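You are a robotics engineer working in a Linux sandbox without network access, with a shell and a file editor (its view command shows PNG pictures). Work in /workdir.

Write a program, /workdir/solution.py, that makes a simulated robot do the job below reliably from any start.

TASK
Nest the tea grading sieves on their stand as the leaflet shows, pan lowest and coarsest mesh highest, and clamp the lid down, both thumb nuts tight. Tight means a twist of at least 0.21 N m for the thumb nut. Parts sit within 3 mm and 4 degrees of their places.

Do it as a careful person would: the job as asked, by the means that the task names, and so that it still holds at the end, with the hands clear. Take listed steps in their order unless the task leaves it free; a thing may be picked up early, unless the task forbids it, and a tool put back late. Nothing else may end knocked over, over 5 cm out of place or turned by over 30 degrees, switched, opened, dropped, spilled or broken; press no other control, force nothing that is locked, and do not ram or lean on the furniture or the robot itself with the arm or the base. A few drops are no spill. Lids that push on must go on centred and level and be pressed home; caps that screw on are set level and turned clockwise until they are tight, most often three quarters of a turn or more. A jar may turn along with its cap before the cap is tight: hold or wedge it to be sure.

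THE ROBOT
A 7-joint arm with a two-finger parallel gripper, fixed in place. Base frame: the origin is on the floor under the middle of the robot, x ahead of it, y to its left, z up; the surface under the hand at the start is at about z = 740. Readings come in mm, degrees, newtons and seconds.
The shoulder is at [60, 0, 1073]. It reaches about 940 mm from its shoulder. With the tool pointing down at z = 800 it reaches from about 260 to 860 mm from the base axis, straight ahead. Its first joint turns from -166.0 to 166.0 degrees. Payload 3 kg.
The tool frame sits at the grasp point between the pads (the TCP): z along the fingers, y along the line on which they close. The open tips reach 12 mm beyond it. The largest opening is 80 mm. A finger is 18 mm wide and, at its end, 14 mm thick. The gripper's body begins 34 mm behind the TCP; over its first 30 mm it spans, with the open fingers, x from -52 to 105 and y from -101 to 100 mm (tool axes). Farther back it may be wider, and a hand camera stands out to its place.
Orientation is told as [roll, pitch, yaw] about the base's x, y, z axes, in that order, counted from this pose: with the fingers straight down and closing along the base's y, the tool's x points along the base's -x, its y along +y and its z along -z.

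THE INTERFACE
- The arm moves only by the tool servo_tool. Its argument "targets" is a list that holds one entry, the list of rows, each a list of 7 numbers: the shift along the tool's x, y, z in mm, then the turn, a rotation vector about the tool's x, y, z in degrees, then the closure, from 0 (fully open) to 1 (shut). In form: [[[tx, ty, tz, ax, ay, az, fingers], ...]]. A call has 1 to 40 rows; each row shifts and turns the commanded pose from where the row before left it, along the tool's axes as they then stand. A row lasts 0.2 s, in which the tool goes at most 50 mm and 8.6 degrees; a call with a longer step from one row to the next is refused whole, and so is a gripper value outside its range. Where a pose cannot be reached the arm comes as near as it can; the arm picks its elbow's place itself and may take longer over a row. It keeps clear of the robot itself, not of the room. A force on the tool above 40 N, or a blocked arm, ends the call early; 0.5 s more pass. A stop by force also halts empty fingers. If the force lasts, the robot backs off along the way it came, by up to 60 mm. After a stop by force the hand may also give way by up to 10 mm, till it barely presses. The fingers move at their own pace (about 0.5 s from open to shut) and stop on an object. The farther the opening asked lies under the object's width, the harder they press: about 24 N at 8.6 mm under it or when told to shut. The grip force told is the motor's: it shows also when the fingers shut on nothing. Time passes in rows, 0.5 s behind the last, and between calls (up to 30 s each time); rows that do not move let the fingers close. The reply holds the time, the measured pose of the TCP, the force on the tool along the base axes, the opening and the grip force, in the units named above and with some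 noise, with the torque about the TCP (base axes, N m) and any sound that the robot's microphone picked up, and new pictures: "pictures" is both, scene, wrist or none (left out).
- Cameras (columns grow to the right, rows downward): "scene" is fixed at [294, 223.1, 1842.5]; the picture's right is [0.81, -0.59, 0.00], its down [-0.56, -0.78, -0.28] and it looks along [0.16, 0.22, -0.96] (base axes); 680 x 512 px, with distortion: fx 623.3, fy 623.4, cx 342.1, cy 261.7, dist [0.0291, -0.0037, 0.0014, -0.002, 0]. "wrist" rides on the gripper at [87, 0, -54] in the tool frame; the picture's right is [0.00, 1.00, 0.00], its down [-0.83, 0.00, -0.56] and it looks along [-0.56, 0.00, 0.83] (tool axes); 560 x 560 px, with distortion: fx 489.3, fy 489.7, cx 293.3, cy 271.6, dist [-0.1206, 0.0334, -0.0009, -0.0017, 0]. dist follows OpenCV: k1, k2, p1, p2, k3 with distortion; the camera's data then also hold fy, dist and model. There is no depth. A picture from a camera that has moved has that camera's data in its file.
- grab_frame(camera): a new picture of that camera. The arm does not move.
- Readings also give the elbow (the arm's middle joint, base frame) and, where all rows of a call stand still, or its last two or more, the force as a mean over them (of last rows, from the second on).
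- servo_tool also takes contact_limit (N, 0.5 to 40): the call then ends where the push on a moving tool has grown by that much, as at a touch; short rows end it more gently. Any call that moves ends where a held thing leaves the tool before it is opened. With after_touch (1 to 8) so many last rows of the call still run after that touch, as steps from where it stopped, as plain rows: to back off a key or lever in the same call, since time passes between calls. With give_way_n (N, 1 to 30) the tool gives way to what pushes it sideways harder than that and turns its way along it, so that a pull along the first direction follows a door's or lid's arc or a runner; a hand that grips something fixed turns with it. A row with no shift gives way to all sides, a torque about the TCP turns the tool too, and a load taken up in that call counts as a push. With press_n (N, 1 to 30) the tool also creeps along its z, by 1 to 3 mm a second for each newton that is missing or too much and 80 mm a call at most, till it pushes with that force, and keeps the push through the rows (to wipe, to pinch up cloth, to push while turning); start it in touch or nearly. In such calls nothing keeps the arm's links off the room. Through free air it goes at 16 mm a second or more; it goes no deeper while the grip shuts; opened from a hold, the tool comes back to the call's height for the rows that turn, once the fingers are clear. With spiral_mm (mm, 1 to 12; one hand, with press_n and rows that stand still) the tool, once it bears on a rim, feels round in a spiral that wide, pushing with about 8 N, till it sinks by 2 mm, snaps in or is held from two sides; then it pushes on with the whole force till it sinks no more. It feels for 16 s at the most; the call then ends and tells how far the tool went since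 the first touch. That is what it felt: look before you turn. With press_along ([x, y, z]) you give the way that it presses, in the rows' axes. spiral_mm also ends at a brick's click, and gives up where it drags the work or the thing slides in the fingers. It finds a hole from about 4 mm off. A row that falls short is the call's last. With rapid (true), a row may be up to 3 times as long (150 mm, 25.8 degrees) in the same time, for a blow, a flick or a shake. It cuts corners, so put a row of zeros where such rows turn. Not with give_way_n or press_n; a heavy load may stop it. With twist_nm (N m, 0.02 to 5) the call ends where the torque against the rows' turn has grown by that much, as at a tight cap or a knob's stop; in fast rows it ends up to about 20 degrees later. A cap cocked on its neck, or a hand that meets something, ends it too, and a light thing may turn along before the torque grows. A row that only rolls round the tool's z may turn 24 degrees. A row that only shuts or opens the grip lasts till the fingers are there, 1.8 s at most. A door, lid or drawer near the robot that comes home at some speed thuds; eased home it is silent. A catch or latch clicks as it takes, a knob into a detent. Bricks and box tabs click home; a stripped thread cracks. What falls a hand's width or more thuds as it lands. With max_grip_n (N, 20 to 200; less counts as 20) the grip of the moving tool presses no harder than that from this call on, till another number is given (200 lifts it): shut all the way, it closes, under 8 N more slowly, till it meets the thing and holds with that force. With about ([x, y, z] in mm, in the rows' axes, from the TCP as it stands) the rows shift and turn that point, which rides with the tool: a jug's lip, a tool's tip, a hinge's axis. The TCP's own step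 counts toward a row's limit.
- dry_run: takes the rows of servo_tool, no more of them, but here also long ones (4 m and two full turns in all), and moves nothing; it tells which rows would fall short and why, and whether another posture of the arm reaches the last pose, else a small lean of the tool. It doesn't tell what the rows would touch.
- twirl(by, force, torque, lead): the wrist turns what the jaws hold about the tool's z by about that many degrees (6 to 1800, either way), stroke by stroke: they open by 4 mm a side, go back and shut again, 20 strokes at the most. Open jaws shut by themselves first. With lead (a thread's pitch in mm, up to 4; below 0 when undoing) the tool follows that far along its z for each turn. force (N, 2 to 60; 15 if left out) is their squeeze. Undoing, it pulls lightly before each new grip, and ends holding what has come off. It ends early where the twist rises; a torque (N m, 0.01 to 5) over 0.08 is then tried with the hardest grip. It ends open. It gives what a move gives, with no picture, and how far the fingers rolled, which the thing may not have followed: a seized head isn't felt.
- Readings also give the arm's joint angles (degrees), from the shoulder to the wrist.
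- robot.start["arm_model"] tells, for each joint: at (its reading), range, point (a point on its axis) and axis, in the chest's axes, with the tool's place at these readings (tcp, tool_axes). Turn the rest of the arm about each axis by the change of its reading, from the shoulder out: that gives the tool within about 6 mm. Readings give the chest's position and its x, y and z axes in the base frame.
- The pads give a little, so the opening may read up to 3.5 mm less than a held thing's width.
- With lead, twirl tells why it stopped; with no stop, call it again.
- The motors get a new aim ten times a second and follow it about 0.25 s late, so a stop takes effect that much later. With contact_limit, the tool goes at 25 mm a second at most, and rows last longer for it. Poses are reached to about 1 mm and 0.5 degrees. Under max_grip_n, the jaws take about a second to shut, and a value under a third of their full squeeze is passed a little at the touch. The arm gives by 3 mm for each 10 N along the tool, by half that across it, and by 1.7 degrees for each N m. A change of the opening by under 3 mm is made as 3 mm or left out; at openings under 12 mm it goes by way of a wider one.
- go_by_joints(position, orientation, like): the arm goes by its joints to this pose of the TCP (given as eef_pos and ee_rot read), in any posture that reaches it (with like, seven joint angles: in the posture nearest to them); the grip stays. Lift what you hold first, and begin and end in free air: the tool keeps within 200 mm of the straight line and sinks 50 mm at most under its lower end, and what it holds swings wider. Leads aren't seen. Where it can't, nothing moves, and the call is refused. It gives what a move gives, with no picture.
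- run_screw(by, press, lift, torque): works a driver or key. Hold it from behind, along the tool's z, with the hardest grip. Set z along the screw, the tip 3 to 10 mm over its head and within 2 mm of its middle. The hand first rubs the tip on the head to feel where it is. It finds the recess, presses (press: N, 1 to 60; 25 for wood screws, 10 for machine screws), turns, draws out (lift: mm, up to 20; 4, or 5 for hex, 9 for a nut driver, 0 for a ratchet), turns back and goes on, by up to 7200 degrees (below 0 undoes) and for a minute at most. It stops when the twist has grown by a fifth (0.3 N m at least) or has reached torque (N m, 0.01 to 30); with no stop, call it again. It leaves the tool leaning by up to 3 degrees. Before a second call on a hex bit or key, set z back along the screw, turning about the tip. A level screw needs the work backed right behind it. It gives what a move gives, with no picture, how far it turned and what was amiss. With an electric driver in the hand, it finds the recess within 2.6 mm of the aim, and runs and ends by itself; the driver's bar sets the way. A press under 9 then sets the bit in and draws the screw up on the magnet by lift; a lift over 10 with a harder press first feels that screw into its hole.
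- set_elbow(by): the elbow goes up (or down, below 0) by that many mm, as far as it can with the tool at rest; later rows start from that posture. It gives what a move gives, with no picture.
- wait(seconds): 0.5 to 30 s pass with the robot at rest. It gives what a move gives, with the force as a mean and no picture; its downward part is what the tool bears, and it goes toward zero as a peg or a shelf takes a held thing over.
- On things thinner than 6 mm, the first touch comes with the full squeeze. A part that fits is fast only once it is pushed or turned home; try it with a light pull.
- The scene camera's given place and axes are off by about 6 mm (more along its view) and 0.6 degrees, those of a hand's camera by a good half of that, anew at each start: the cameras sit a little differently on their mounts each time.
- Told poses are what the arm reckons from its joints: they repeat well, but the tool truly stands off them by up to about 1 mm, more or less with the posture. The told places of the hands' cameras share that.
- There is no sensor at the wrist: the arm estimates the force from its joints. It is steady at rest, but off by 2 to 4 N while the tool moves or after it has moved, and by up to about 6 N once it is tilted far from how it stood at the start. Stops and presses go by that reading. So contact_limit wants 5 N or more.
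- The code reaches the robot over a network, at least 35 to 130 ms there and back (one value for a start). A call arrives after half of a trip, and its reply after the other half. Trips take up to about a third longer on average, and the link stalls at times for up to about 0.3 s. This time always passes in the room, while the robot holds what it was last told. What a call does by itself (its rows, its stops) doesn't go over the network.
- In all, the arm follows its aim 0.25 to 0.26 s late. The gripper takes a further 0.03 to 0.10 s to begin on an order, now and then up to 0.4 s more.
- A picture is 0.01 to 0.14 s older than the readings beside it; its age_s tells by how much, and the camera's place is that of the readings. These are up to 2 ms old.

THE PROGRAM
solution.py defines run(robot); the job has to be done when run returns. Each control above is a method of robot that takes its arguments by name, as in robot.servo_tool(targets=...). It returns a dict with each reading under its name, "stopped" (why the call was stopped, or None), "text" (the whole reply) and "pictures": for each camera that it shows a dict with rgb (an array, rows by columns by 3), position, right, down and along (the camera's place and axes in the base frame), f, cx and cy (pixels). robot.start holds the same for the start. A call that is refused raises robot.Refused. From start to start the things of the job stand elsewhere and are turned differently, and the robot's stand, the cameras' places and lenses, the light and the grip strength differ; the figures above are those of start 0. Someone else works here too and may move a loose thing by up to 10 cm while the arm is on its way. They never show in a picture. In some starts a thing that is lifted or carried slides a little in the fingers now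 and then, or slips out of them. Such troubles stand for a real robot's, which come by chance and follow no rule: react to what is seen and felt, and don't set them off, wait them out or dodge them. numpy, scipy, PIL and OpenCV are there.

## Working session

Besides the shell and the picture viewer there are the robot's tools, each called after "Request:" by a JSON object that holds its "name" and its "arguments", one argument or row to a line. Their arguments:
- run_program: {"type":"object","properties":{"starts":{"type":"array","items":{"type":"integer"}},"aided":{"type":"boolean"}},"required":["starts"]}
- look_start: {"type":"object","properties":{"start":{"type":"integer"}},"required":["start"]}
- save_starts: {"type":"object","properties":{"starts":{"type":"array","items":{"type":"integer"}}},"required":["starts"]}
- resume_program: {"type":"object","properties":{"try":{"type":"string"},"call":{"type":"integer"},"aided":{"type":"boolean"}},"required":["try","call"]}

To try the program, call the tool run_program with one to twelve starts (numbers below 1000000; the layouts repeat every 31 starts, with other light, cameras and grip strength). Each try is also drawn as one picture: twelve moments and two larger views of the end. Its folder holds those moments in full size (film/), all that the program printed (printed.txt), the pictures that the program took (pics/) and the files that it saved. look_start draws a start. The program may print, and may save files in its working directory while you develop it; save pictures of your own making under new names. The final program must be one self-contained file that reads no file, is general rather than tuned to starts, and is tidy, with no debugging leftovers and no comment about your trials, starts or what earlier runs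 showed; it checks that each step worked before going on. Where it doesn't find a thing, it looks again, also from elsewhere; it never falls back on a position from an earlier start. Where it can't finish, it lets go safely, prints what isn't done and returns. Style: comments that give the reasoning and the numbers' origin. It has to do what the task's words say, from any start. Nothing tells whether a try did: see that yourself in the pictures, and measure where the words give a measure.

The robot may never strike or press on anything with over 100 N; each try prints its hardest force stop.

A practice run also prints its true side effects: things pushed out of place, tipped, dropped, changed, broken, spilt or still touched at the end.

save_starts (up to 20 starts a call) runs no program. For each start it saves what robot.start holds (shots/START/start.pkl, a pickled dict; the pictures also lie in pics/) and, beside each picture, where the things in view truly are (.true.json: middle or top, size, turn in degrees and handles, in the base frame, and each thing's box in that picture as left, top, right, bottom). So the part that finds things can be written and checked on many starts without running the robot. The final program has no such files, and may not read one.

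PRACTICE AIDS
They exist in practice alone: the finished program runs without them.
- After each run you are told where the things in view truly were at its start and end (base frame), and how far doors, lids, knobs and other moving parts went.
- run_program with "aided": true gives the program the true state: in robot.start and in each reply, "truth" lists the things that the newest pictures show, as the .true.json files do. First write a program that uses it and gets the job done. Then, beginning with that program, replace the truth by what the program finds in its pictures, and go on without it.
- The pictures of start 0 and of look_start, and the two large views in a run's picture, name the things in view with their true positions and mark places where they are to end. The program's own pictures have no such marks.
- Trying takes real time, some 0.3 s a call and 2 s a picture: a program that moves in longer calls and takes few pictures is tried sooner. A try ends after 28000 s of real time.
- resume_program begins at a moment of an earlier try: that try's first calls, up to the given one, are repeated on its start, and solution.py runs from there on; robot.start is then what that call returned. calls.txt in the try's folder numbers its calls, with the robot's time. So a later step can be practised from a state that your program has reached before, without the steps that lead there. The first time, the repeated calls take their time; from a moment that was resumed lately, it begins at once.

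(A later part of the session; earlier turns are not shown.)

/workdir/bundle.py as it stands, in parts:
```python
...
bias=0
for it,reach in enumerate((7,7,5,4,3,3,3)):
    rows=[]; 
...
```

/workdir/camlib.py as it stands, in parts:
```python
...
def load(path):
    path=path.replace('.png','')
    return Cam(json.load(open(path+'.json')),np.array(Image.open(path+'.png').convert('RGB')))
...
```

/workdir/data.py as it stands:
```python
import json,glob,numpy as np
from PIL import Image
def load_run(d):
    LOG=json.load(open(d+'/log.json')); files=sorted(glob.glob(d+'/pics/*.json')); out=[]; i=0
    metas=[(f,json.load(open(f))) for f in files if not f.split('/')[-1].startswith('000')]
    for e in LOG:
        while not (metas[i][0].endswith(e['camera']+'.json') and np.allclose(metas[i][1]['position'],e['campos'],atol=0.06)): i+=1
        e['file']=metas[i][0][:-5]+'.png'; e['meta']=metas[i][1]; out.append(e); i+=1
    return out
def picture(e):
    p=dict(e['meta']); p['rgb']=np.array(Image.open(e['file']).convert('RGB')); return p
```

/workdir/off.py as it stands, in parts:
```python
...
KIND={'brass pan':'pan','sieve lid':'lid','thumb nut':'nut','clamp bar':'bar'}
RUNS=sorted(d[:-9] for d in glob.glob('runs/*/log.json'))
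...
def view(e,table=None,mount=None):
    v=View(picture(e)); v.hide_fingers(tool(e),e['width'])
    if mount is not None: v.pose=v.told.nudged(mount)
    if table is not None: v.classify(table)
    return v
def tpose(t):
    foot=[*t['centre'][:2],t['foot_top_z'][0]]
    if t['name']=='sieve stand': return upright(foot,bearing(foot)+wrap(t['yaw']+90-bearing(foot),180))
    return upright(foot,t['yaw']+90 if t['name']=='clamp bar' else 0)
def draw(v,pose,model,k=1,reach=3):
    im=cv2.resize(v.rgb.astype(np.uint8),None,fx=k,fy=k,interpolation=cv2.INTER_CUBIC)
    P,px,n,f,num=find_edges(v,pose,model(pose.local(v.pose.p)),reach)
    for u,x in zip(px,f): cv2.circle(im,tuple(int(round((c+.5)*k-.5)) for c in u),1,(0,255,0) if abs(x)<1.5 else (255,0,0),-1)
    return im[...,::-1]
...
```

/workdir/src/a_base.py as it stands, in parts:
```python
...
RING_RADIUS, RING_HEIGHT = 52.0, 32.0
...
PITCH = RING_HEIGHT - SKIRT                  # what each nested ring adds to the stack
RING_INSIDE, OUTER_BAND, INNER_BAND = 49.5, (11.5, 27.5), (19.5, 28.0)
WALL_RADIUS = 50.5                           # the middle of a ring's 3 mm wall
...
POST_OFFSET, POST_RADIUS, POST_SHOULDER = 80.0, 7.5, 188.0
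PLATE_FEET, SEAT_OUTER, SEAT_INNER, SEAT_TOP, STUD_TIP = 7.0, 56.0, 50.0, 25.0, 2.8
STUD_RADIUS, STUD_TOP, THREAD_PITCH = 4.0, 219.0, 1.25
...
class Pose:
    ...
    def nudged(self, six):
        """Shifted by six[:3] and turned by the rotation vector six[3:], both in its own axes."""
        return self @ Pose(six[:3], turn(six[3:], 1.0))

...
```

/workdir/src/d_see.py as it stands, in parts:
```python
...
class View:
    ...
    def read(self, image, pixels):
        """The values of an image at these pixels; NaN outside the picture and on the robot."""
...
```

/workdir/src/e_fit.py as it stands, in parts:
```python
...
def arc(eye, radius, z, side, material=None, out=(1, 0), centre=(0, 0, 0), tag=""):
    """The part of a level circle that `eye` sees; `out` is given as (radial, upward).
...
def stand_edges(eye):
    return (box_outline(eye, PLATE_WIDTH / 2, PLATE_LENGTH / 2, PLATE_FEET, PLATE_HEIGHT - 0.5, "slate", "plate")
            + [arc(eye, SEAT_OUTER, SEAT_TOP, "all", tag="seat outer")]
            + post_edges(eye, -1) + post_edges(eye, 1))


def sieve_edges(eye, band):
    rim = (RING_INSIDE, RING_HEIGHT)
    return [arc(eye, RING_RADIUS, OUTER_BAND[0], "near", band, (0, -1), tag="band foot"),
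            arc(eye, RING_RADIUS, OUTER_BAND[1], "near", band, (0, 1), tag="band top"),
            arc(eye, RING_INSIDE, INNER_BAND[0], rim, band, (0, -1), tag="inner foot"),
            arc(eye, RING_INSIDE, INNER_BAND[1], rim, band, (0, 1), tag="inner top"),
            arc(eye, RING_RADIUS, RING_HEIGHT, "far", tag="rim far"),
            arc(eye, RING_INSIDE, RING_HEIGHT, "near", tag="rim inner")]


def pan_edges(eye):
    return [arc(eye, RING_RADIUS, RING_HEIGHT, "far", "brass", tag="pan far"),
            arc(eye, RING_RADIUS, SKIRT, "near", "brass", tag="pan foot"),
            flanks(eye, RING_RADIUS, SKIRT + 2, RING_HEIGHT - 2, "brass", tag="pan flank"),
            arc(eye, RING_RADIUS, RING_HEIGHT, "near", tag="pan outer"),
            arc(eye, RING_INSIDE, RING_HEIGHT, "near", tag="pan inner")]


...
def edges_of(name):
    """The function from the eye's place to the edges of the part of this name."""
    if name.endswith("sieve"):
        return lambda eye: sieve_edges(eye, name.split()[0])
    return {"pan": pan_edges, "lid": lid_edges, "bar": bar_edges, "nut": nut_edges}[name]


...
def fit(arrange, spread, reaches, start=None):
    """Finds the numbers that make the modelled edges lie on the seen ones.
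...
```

```bash
cd /workdir && cp cal1.pkl cal.pkl && python3 - <<'E'
p='src/e_fit.py'; s=open(p).read()
s=s.replace('''            arc(eye, RING_INSIDE, RING_HEIGHT, "near", tag="rim inner")]''','''            arc(eye, RING_RADIUS, RING_HEIGHT, "near", tag="rim near"),
            arc(eye, RING_INSIDE, RING_HEIGHT - 2, "far", tag="bevel far"),
            arc(eye, RING_INSIDE, RING_HEIGHT - 2, "near", tag="bevel near")]''')
s=s.replace('''            arc(eye, RING_INSIDE, RING_HEIGHT, "near", tag="pan inner")]''','''            arc(eye, RING_INSIDE, RING_HEIGHT - 2, "far", tag="pan bevel far"),
            arc(eye, RING_INSIDE, RING_HEIGHT - 2, "near", tag="pan bevel near")]''')
s=s.replace('PLATE_HEIGHT - 0.5, "slate"','PLATE_HEIGHT - 3.0, "slate"')
open(p,'w').write(s)
p='src/a_base.py'; s=open(p).read()
s=s.replace('49.5, (11.5, 27.5), (19.5, 28.0)','48.5, (11.8, 27.8), (17.6, 26.4)').replace('7.0, 56.0, 50.0, 25.0, 2.8','5.5, 56.0, 50.0, 23.0, 2.8')
open(p,'w').write(s)
E
sed -i 's/enumerate((7,7,5,4,3,3,3))/enumerate((6,4,3,3,2.5,2.5))/' bundle.py
python3 bundle.py 1 > b1.txt 2>&1; python3 bundle.py 2.2 > b2.txt 2>&1; head -52 b1.txt | tail -47; sed -n 7p b2.txt
```

```text
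4 found 0.902 mad 0.264 within1 0.782 bias 0.24
5 found 0.903 mad 0.259 within1 0.787 bias 0.22
runs/012_start40 [-2.44  2.09 -4.89  0.14 -0.02  0.06] [-2.58  3.44 -7.17  0.11 -0.02  0.13]
runs/013_start41 [ 0.32  0.91 -0.24 -0.25 -0.33  0.28] [ 0.48  2.65 -2.47 -0.23 -0.37  0.33]
runs/013_start42 [ 1.06  0.51 -3.4  -0.09  0.24 -0.57] [ 1.23  2.46 -5.69 -0.02  0.2  -0.53]
runs/013_start43 [-1.74  3.64  2.58  0.25  0.24  0.31] [-1.87  4.96  0.16  0.21  0.27  0.27]
runs/013_start44 [ 2.57  1.13  1.43 -0.45  0.01  0.38] [ 2.24  3.38 -1.13 -0.35  0.07  0.36]
runs/013_start45 [ 1.85 -3.86 -4.28  0.29  0.2   0.03] [ 1.64 -2.12 -6.57  0.32  0.23  0.03]
runs/013_start46 [-0.25 -0.98  3.71 -0.25  0.2   0.04] [-0.37  0.52  1.52 -0.23  0.2   0.1 ]
band foot      n=  7835 found 0.88 within1 0.76 mad 0.32 [0.13 0.32]
band top       n=  7072 found 0.91 within1 0.76 mad 0.34 [0.08 0.33]
bar far x      n=  6292 found 0.84 within1 0.78 mad 0.21 [-0.01  0.03]
bar far y      n=   308 found 0.93 within1 0.91 mad 0.20 [-0.13 -0.09]
bar hole       n=  2132 found 0.92 within1 0.80 mad 0.32 [0.31 0.07]
bar near x     n=   756 found 0.76 within1 0.64 mad 0.21 [0.47 0.92]
bar near y     n=   322 found 0.78 within1 0.72 mad 0.25 [-0.06  0.54]
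inner foot     n= 10944 found 0.92 within1 0.91 mad 0.16 [-0.98 -1.9 ]
inner top      n= 10284 found 0.90 within1 0.81 mad 0.19 [-0.94 -1.52]
knob far       n=  1277 found 0.83 within1 0.83 mad 0.17 [-0.23 -0.19]
knob foot      n=   910 found 0.66 within1 0.65 mad 0.22 [0.06 0.88]
knob top       n=   843 found 0.98 within1 0.82 mad 0.42 [-0.3  -0.19]
lid far        n=  3600 found 0.93 within1 0.90 mad 0.20 [-0.28 -0.07]
lid near       n=  1343 found 0.94 within1 0.80 mad 0.41 [-0.45  0.27]
nut far        n=  1739 found 0.96 within1 0.88 mad 0.23 [-0.77  0.24]
nut flank      n=   399 found 0.99 within1 0.79 mad 0.42 [-0.12 -0.  ]
nut foot       n=  1326 found 0.88 within1 0.66 mad 0.53 [-0.66  0.66]
nut hole       n=  1580 found 0.95 within1 0.94 mad 0.17 [0.16 0.45]
pan far        n=  2422 found 0.99 within1 0.86 mad 0.25 [-0.13  0.6 ]
pan flank      n=   393 found 0.87 within1 0.62 mad 0.60 [-0.4 -0. ]
pan foot       n=  1525 found 0.66 within1 0.61 mad 0.25 [-0.28  0.61]
pan inner      n=  1383 found 0.81 within1 0.55 mad 0.62 [-0.21 -3.08]
pan outer      n=  1327 found 0.92 within1 0.85 mad 0.30 [-0.11  1.06]
plate far x    n=  3755 found 0.95 within1 0.94 mad 0.17 [-0.01 -2.57]
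plate far y    n=  2549 found 0.82 within1 0.80 mad 0.16 [-0.28 -1.8 ]
plate near x   n=   871 found 0.99 within1 0.93 mad 0.14 [ 0.19 -1.47]
plate near y   n=   301 found 0.97 within1 0.91 mad 0.28 [-0.4   0.06]
post           n=  3605 found 0.98 within1 0.87 mad 0.28 [-0.09  0.  ]
rim far        n= 12240 found 0.91 within1 0.57 mad 0.72 [ 0.23 -2.19]
rim inner      n=  6978 found 0.85 within1 0.67 mad 0.37 [ 0.12 -1.28]
seat outer     n=  5941 found 0.98 within1 0.97 mad 0.18 [-0.21 -2.06]
shoulder       n=   646 found 0.98 within1 0.87 mad 0.30 [-0.06 -0.02]
stud           n=   739 found 0.98 within1 0.85 mad 0.37 [-0.04  0.  ]
tip            n=   618 found 0.94 within1 0.84 mad 0.32 [-0.04  0.04]
stand 0 7 mean [ 0.03  0.   -0.02  0.    0.    0.02] sd [0.02 0.02 0.13 0.   0.   0.04]
pan 0 15 mean [-0.3  -0.08 -0.02 -0.    0.   -0.  ] sd [0.71 0.86 0.15 0.   0.   0.  ]
pan 1 12 mean [-0.28  0.15  0.13  0.32  0.19  0.  ] sd [0.77 0.79 0.14 0.55 0.46 0.  ]
sieve 0 77 mean [-0.28 -0.27 -0.03  0.   -0.    0.  ] sd [0.8  0.85 0.13 0.01 0.01 0.  ]
5 found 0.837 mad 0.276 within1 0.72 bias -0.04cp: cannot stat 'cal1.pkl': No such file or directory
```

```bash
cd /workdir && cp cal1.0.pkl cal.pkl && python3 - <<'E'
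p='src/e_fit.py'; s=open(p).read()
s=s.replace('''            arc(eye, RING_INSIDE, RING_HEIGHT, "near", tag="rim inner")]''','''            arc(eye, RING_RADIUS, RING_HEIGHT, "near", tag="rim near"),
            arc(eye, RING_INSIDE, RING_HEIGHT - 2, "far", tag="bevel far"),
            arc(eye, RING_INSIDE, RING_HEIGHT - 2, "near", tag="bevel near")]''')
s=s.replace('''            arc(eye, RING_INSIDE, RING_HEIGHT, "near", tag="pan inner")]''','''            arc(eye, RING_INSIDE, RING_HEIGHT - 2, "far", tag="pan bevel far"),
            arc(eye, RING_INSIDE, RING_HEIGHT - 2, "near", tag="pan bevel near")]''')
s=s.replace('PLATE_HEIGHT - 0.5, "slate"','PLATE_HEIGHT - 3.0, "slate"')
open(p,'w').write(s)
p='src/a_base.py'; s=open(p).read()
s=s.replace('49.5, (11.5, 27.5), (19.5, 28.0)','48.5, (11.8, 27.8), (17.6, 26.4)').replace('7.0, 56.0, 50.0, 25.0, 2.8','5.5, 56.0, 50.0, 23.0, 2.8')
open(p,'w').write(s)
E
python3 bundle.py 1 > b1.txt 2>&1; grep -E "^5|band|inner|rim|bevel|pan|plate|seat|start4[01]" b1.txt; cp cal1.0.pkl cal.pkl
cat > t_show.py <<'E'
from off import *
CAL=pickle.load(open('cal.pkl','rb')); ims=[]
d=RUNS[2]; c=CAL[d]; L=load_run(d)
for i,cx,cy in ((31,420,290),(32,400,400),(19,420,290),(20,400,400)):
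    e=L[i]; v=view(e,c['table'],c['mount']); p=tpose([t for t in e['truth'] if KIND.get(t['name'],t['name'])==e['part']][0]); m=edges_of(e['part'])
    x,q,n=fit(lambda x:[(v,p.nudged(x),m)],[2,2,1,1,1,.01],(8,4,3,2)); print(x,q,n)
    ims.append(draw(v,p.nudged(x),m,2.5)[int((cy-160)*2.5):int((cy+160)*2.5),int(260*2.5):])
cv2.imwrite('v/s.png',np.vstack([np.hstack(ims[:2]),np.hstack(ims[2:])]))
E
python3 t_show.py
```

```text
508 views 302 objects
5 found 0.932 mad 0.242 within1 0.811 bias 0.15
runs/012_start40 [-2.7   1.55 -4.62  0.08  0.02  0.05] [-2.44  2.09 -4.89  0.14 -0.02  0.06]
runs/013_start41 [ 0.07  0.31  0.05 -0.32 -0.27  0.23] [ 0.32  0.91 -0.24 -0.25 -0.33  0.28]
band foot      n=  7855 found 0.93 within1 0.83 mad 0.31 [ 0.18 -0.87]
band top       n=  7064 found 0.95 within1 0.75 mad 0.31 [ 0.15 -0.84]
bevel far      n= 11578 found 0.98 within1 0.75 mad 0.23 [0.16 0.01]
bevel near     n=  6960 found 0.96 within1 0.62 mad 0.68 [ 0.02 -1.29]
inner foot     n= 10642 found 0.93 within1 0.92 mad 0.15 [ 0.07 -0.56]
inner top      n= 10002 found 0.89 within1 0.81 mad 0.20 [ 0.09 -0.51]
pan bevel far  n=  2307 found 0.91 within1 0.84 mad 0.20 [0.19 0.02]
pan bevel near n=  1346 found 0.94 within1 0.65 mad 0.46 [1.27 0.42]
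pan far        n=  2425 found 0.99 within1 0.88 mad 0.24 [-0.08  0.02]
pan flank      n=   393 found 0.87 within1 0.63 mad 0.57 [-0.3 -0. ]
pan foot       n=  1529 found 0.69 within1 0.65 mad 0.27 [-0.08  0.31]
pan outer      n=  1331 found 0.95 within1 0.84 mad 0.26 [-0.01  0.49]
plate far x    n=  3724 found 0.95 within1 0.93 mad 0.17 [-0.06 -0.12]
plate far y    n=  2549 found 0.82 within1 0.80 mad 0.18 [-0.36  0.65]
plate near x   n=   900 found 0.99 within1 0.93 mad 0.16 [ 0.04 -0.4 ]
plate near y   n=   301 found 0.97 within1 0.93 mad 0.28 [-0.74  0.2 ]
rim far        n= 12173 found 0.95 within1 0.79 mad 0.24 [-0.01 -0.04]
rim near       n=  6783 found 0.93 within1 0.79 mad 0.33 [0.09 0.18]
seat outer     n=  5940 found 0.98 within1 0.97 mad 0.18 [-0.23 -0.13]
pan 0 15 mean [-0.3  -0.04 -0.   -0.    0.   -0.  ] sd [0.68 0.87 0.17 0.   0.01 0.  ]
pan 1 12 mean [-0.17 -0.    0.09  0.18  0.07  0.  ] sd [0.6  0.75 0.17 0.29 0.34 0.  ]
[ 0.63 -0.34 -0.46  0.03  0.19  0.  ] 0.984375 126
[ 0.7  -0.08 -0.11  0.07  0.27 -0.  ] 1.0 59
[ 0.27 -0.82 -0.46  0.03  0.05 -0.  ] 0.8349514563106796 86
[0. 0. 0. 0. 0. 0.] 0.0 0
```

View /workdir/v/s.png

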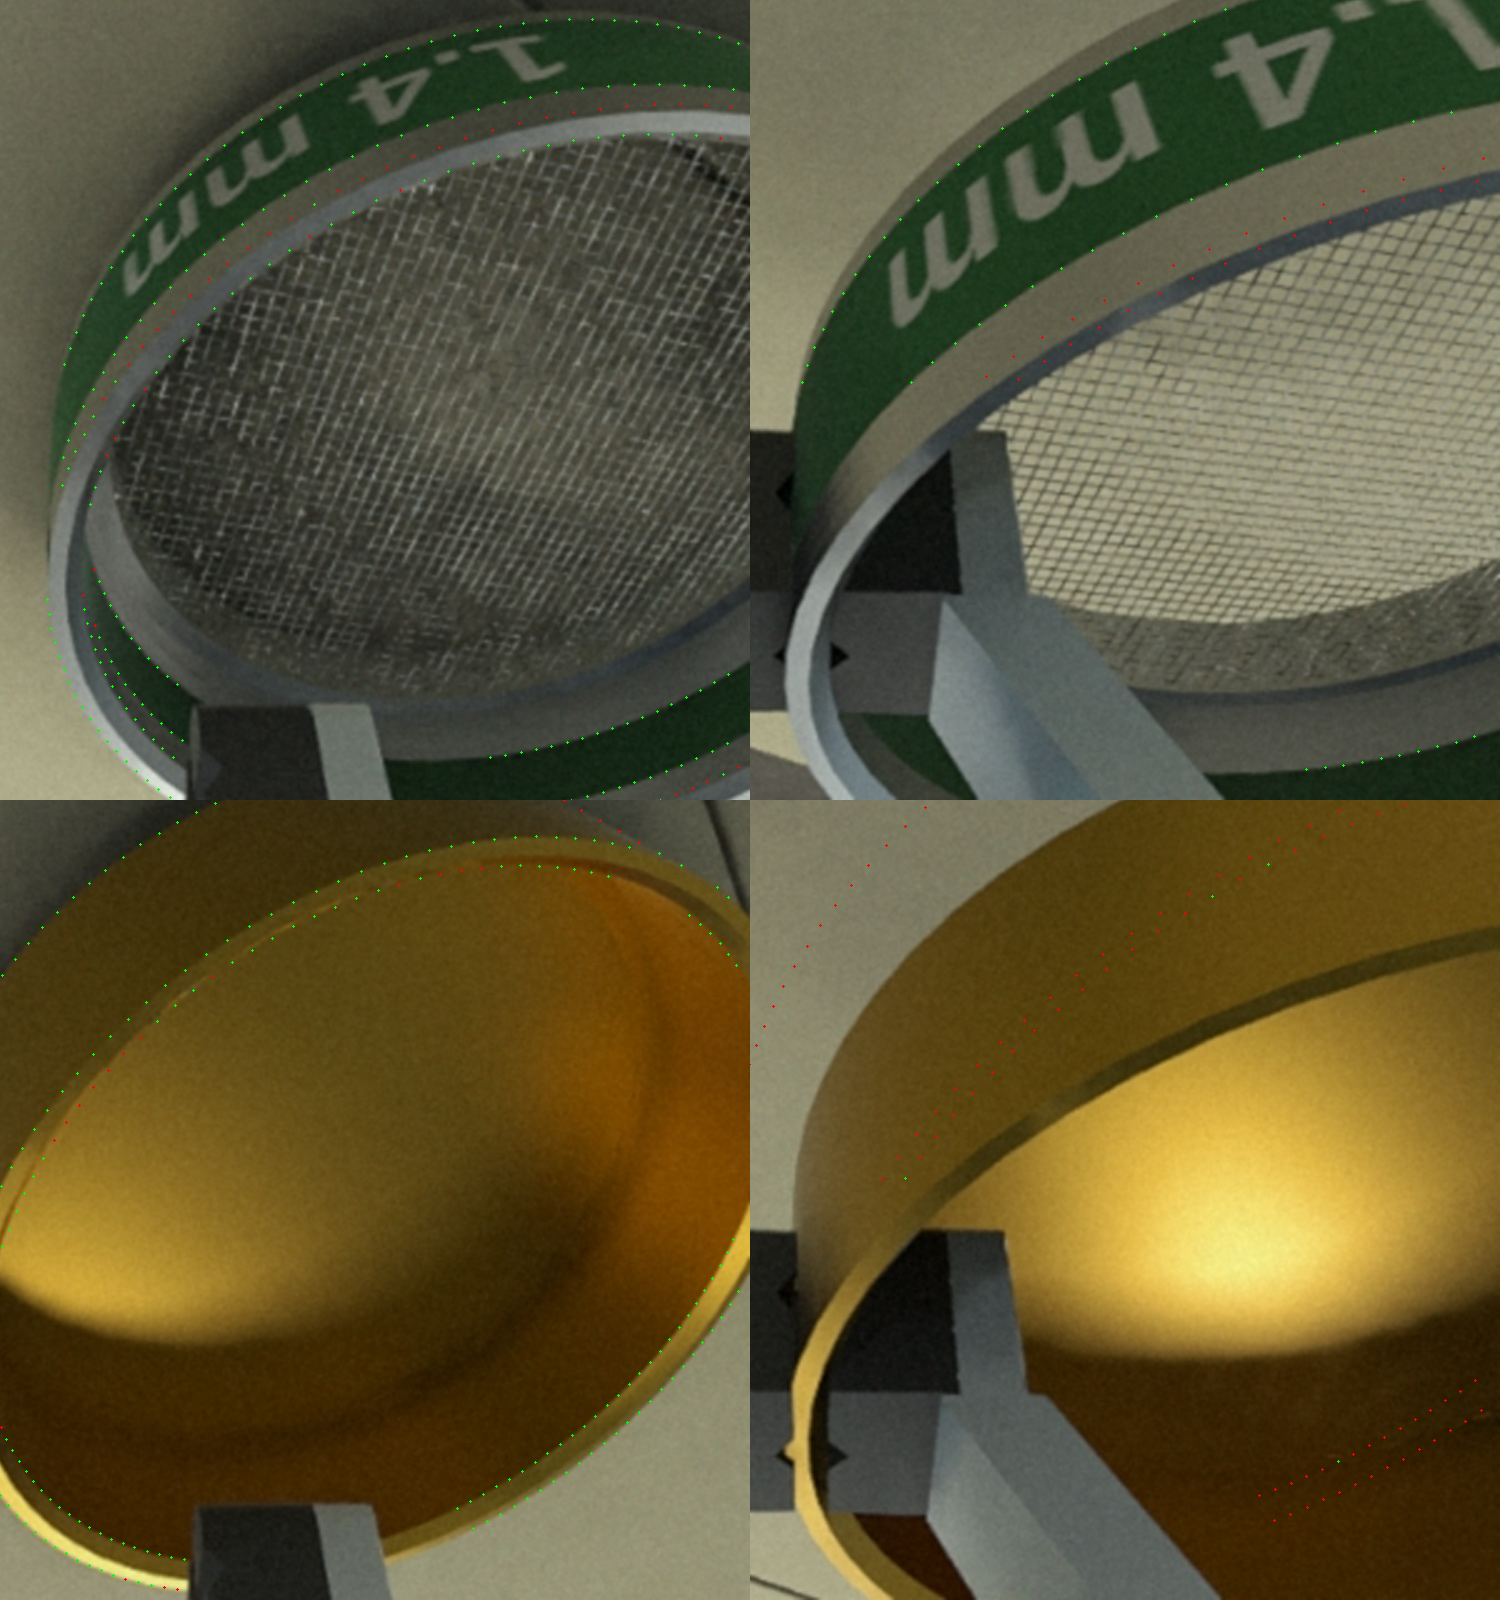

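```bash
cd /workdir && grep -h -E "put|ease_in" runs/013_start4[1-4]/printed.txt | awk '{printf "%s%s ", $1=="ease_in"?"E":"", substr($(NF-2),1,5)} END {print ""}'; grep -h STOP runs/013_start4*/printed.txt | cut -c1-700 | head -4; tail -12 runs/010_start9/printed.txt | cut -c1-600; grep -h -B1 -A3 "left the tool" runs/013*/printed.txt | grep -v STOP | cut -c1-200 | head -30
```

```text
-0.10 -0.39 -1.10 -0.10 -0.10 -0.30 0.0 -0.19 -2.37 13.5 E13.19 0.299 1.136 -0.12 -0.10 -0.20 0.200 0.400 -0.20 -0.20 -0.5 0.400 0.200 0.0 0.172 -0.91 -1.01 3.904 E1.699 0.010 -0.59 0.0 -0.59 -0.09 0.100 -0.39 -0.10 -0.20 -0.39 -0.20 1.700 -0.5 0.0 -0.29 12.79 E13.0 -0.21 0.299 
   STOP time: 218.3 | eef_pos: [625.8, 289.6, 808.4] | ee_rot: [0.0, 0.1, 116.6] | wrist_force: [0.8, 0.9, 2.0] | moment: [0.04, 0.08, -0.11] | width: 0.0 | finger_force: 26.8 | joint angles: [27.0, 36.7, 0.1, 107.2, -0.3, 36.1, -89.2] | elbow: [287.0, 116.0, 1277.0] | joints allow a turn about the tool's z of: [240.0, -150.0] | chest position: [-0.0, -0.2, 1073.0] | chest axes: [[1.0, 0.0, 0.0001], [0.0, 1.0, 0.0001], [-0.0001, -0.0001, 1.0]] | stopped in row 7: the held thing left the tool; the commanded pose is now the measured one
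   STOP time: 380.7 | eef_pos: [617.2, 435.6, 960.7] | ee_rot: [0.1, -0.1, 81.2] | wrist_force: [1.1, 0.7, 0.4] | mean force: [-0.8, -0.62, 3.71] | moment: [0.18, 0.11, -0.01] | width: 31.2 | finger_force: 35.6 | joint angles: [34.7, 34.2, 4.1, 85.9, -2.5, 60.0, -41.9] | elbow: [258.0, 145.1, 1288.0] | joints allow a turn about the tool's z of: [170.0, -180.0] | the tool went since the first touch: [-0.4, -0.7, -13.0] | chest position: [0.1, -0.1, 1073.0] | chest axes: [[1.0, 0.0, 0.0], [0.0, 1.0, 0.0], [0.0, 0.0, 1.0]] | stopped in row 5: it sank and bears again, or is held from two sides; the commanded pose is now the measured one
   STOP time: 198.0 | eef_pos: [645.6, 324.3, 863.6] | ee_rot: [0.1, 0.3, -40.0] | wrist_force: [-1.3, 0.5, 9.3] | mean force: [-0.65, -0.44, 7.76] | moment: [-0.18, -0.1, -0.05] | width: 2.4 | finger_force: 38.9 | joint angles: [32.6, 35.6, -4.2, 99.2, 3.9, 45.4, 66.5] | elbow: [274.0, 130.0, 1282.0] | joints allow a turn about the tool's z of: [80.0, -310.0] | the tool went since the first touch: [-0.6, 1.3, -1.3] | chest position: [-0.0, 0.0, 1072.9] | chest axes: [[1.0, 0.0, 0.0002], [0.0, 1.0, 0.0001], [-0.0002, -0.0001, 1.0]]
   STOP time: 398.6 | eef_pos: [524.1, 169.9, 799.4] | ee_rot: [-0.1, 0.1, 64.9] | wrist_force: [-1.2, -0.2, 0.5] | moment: [-0.05, -0.29, -0.09] | width: 0.0 | finger_force: 30.4 | joint angles: [18.2, 21.6, 1.7, 137.6, -2.3, 20.8, -43.0] | elbow: [242.9, 61.8, 1335.9] | joints allow a turn about the tool's z of: [210.0, -210.0] | chest position: [0.2, 0.0, 1072.9] | chest axes: [[1.0, -0.0001, 0.0], [0.0001, 1.0, 0.0], [0.0, 0.0, 1.0]] | stopped in row 5: the held thing left the tool; the commanded pose is now the measured one
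move t 407.3 [659.4  34.9 955.3] err [0.  0.1 0. ] [ 0.1 -0.   0.3] None F [1.37, 0.32, -1.18] M [-0.09, -0.12, 0.21] w 29.2 29.9
move t 408.4 [659.4  34.9 955.3] err [0.  0.1 0. ] [ 0.1 -0.   0.3] None F [1.25, 0.49, -0.9] M [-0.11, 0.27, 0.33] w 29.2 30.0
move t 409.6 [659.4  34.9 955.3] err [0.  0.1 0. ] [ 0.1 -0.   0.3] None F [1.12, 0.41, -0.95] M [-0.15, 0.24, 0.49] w 29.2 29.8
move t 410.7 [659.4  34.9 955.2] err [ 0.   0.1 -0.1] [0.1 0.  0.4] None F [0.75, 0.3, -0.86] M [-0.22, -0.3, 0.32] w 29.2 30.5
move t 411.9 [659.4  34.9 955.2] err [ 0.   0.1 -0.1] [0.2 0.  0.5] None F [1.12, 0.17, -1.09] M [-0.21, -0.26, 0.34] w 29.2 29.9
move t 413.1 [659.4  35.  955.2] err [ 0.   0.2 -0.1] [0.2 0.1 0.6] None F [0.96, 0.48, -1.22] M [-0.22, 0.15, 0.48] w 29.2 29.8
move t 414.2 [659.5  35.  955.2] err [ 0.1  0.2 -0.1] [0.3 0.1 0.7] None F [0.85, 0.98, -0.95] M [-0.21, 0.27, 0.43] w 29.4 30.3
move t 415.3 [659.5  34.9 955.2] err [ 0.1  0.1 -0.1] [-0.   0.2  0.5] None F [0.83, 1.95, -0.88] M [-0.19, 0.37, 0.35] w 29.4 30.0
move t 416.5 [659.5  34.9 955.2] err [ 0.1  0.1 -0.1] [-0.   0.2  0.5] None F [0.78, 0.66, -0.78] M [-0.18, -0.11, 0.32] w 29.7 29.7
move t 417.6 [659.5  34.9 955.2] err [ 0.1  0.1 -0.1] [-0.   0.2  0.7] None F [1.11, 0.58, -0.95] M [-0.13, 0.23, 0.46] w 29.7 30.0
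  truth [('thumb nut', [659.0, 33.0, 946.0], 0, -145.0), ('thumb nut', [769.0, -352.0, 748.0], 0, -101.0)]
grip t 419.0 [659.5  34.6 955.2] err [ 0.1 -0.2 -0.1] [-0.   0.2 -0.4] None F [1.04, 0.53, -1.55] M [-0.11, 0.15, 0.02] w 47.6 0.1
   in hand orange sieve off [-0.2  0.5  1. ] tilt 5 tool tilt 5.9 yaw -168.3 w 3.2 q [30.7, 47.8, 0.9, 88.3, -0.6, 38.0, -89.6] t 216.2
stopped in row 7: the held thing left the tool; the commanded pose is now the measured one; trying again
   locate orange sieve [-43. -67.   0.] tilt 0 tcp-part [-59.3  58.1 330.1]
   in hand orange sieve off [-0.4 -0.4  0.2] tilt 1 tool tilt 0.2 yaw -14.8 w 3.6 q [27.5, 39.5, -0.5, 102.0, 0.8, 38.5, 67.7] t 241.7
   in hand orange sieve off [ 0.2 -0.4  0.6] tilt 1 tool tilt 0.2 yaw -14.5 w 3.6 q [38.7, 30.7, 4.7, 103.1, -3.0, 46.3, 70.3] t 247.2
--
   in hand nut off [-0.9 -0.6 -0.5] tilt 0 tool tilt 0.1 yaw -41.2 w 31.3 q [12.2, 19.5, -0.8, 141.6, 1.1, 18.8, -45.9] t 396.9
stopped in row 5: the held thing left the tool; the commanded pose is now the measured one; trying again
   locate nut [ 1. 46.  0.] tilt 0 tcp-part [-15.6  80.6 330.1]
   in hand nut off [-1.1 -1.  -0.4] tilt 0 tool tilt 0.2 yaw -59.7 w 30.3 q [15.6, 20.7, 0.7, 139.3, 0.0, 20.1, -45.4] t 423.9
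   in hand nut off [-0.2 -1.2 -0.1] tilt 0 tool tilt 0.2 yaw -59.5 w 30.3 q [26.6, 27.9, 11.4, 93.3, -6.4, 59.3, -41.5] t 430.0
--
   stack [0] -> None t 92.2
stopped in row 4: the held thing left the tool; the commanded pose is now the measured one; trying again
   locate blue sieve [-6. -3.  0.] tilt 0 tcp-part [-15.8  81.1 330.2]
   in hand blue sieve off [ 0.6 -0.5  0.8] tilt 0 tool tilt 0.1 yaw 68.3 w 3.6 q [10.4, 30.7, -1.2, 118.6, 1.3, 30.5, 67.5] t 135.2
   in hand blue sieve off [ 0.5 -0.   0.6] tilt 1 tool tilt 0.2 yaw 68.4 w 3.6 q [-4.0, 25.9, -7.1, 125.6, 6.7, 28.9, 65.1] t 140.1
--
   in hand orange sieve off [-0.7 -1.2  0.7] tilt 0 tool tilt 0.1 yaw -80.7 w 2.7 q [-29.6, 54.7, 0.8, 73.8, -0.8, 51.7, -23.3] t 230.5
stopped in row 6: the held thing left the tool; the commanded pose is now the measured one; trying again
   locate orange sieve [-39.  17.   0.] tilt 0 tcp-part [ 35.4  74.8 329.4]
   in hand orange sieve off [-0.6 -0.1  0.6] tilt 11 tool tilt 10.7 yaw -163.8 w 3.8 q [-26.0, 34.1, 0.5, 116.0, -0.2, 19.2, -90.2] t 257.1
   in hand orange sieve off [-0.4 -0.2  1.6] tilt 0 tool tilt 0.1 yaw -166.6 w 3.4 q [-18.6, 16.1, 8.4, 126.7, -3.9, 37.5, -90.0] t 263.8
--
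   stack [1] -> None t 126.5
stopped in row 4: the held thing left the tool; the commanded pose is now the measured one; trying again
   in hand green sieve off [-0.9 -0.9  0.1] tilt 0 tool tilt 0.0 yaw -10.8 w 2.8 q [10.0, 3.7, -0.6, 168.0, 0.1, 8.4, -37.5] t 170.5
   in hand green sieve off [0.2 0.3 0.4] tilt 0 tool tilt 0.1 yaw -10.2 w 2.8 q [33.1, 20.5, -16.7, 130.9, 11.8, 29.9, 80.8] t 176.7
   put [14.0] -> -0.10000000000002274 t 179.5
```

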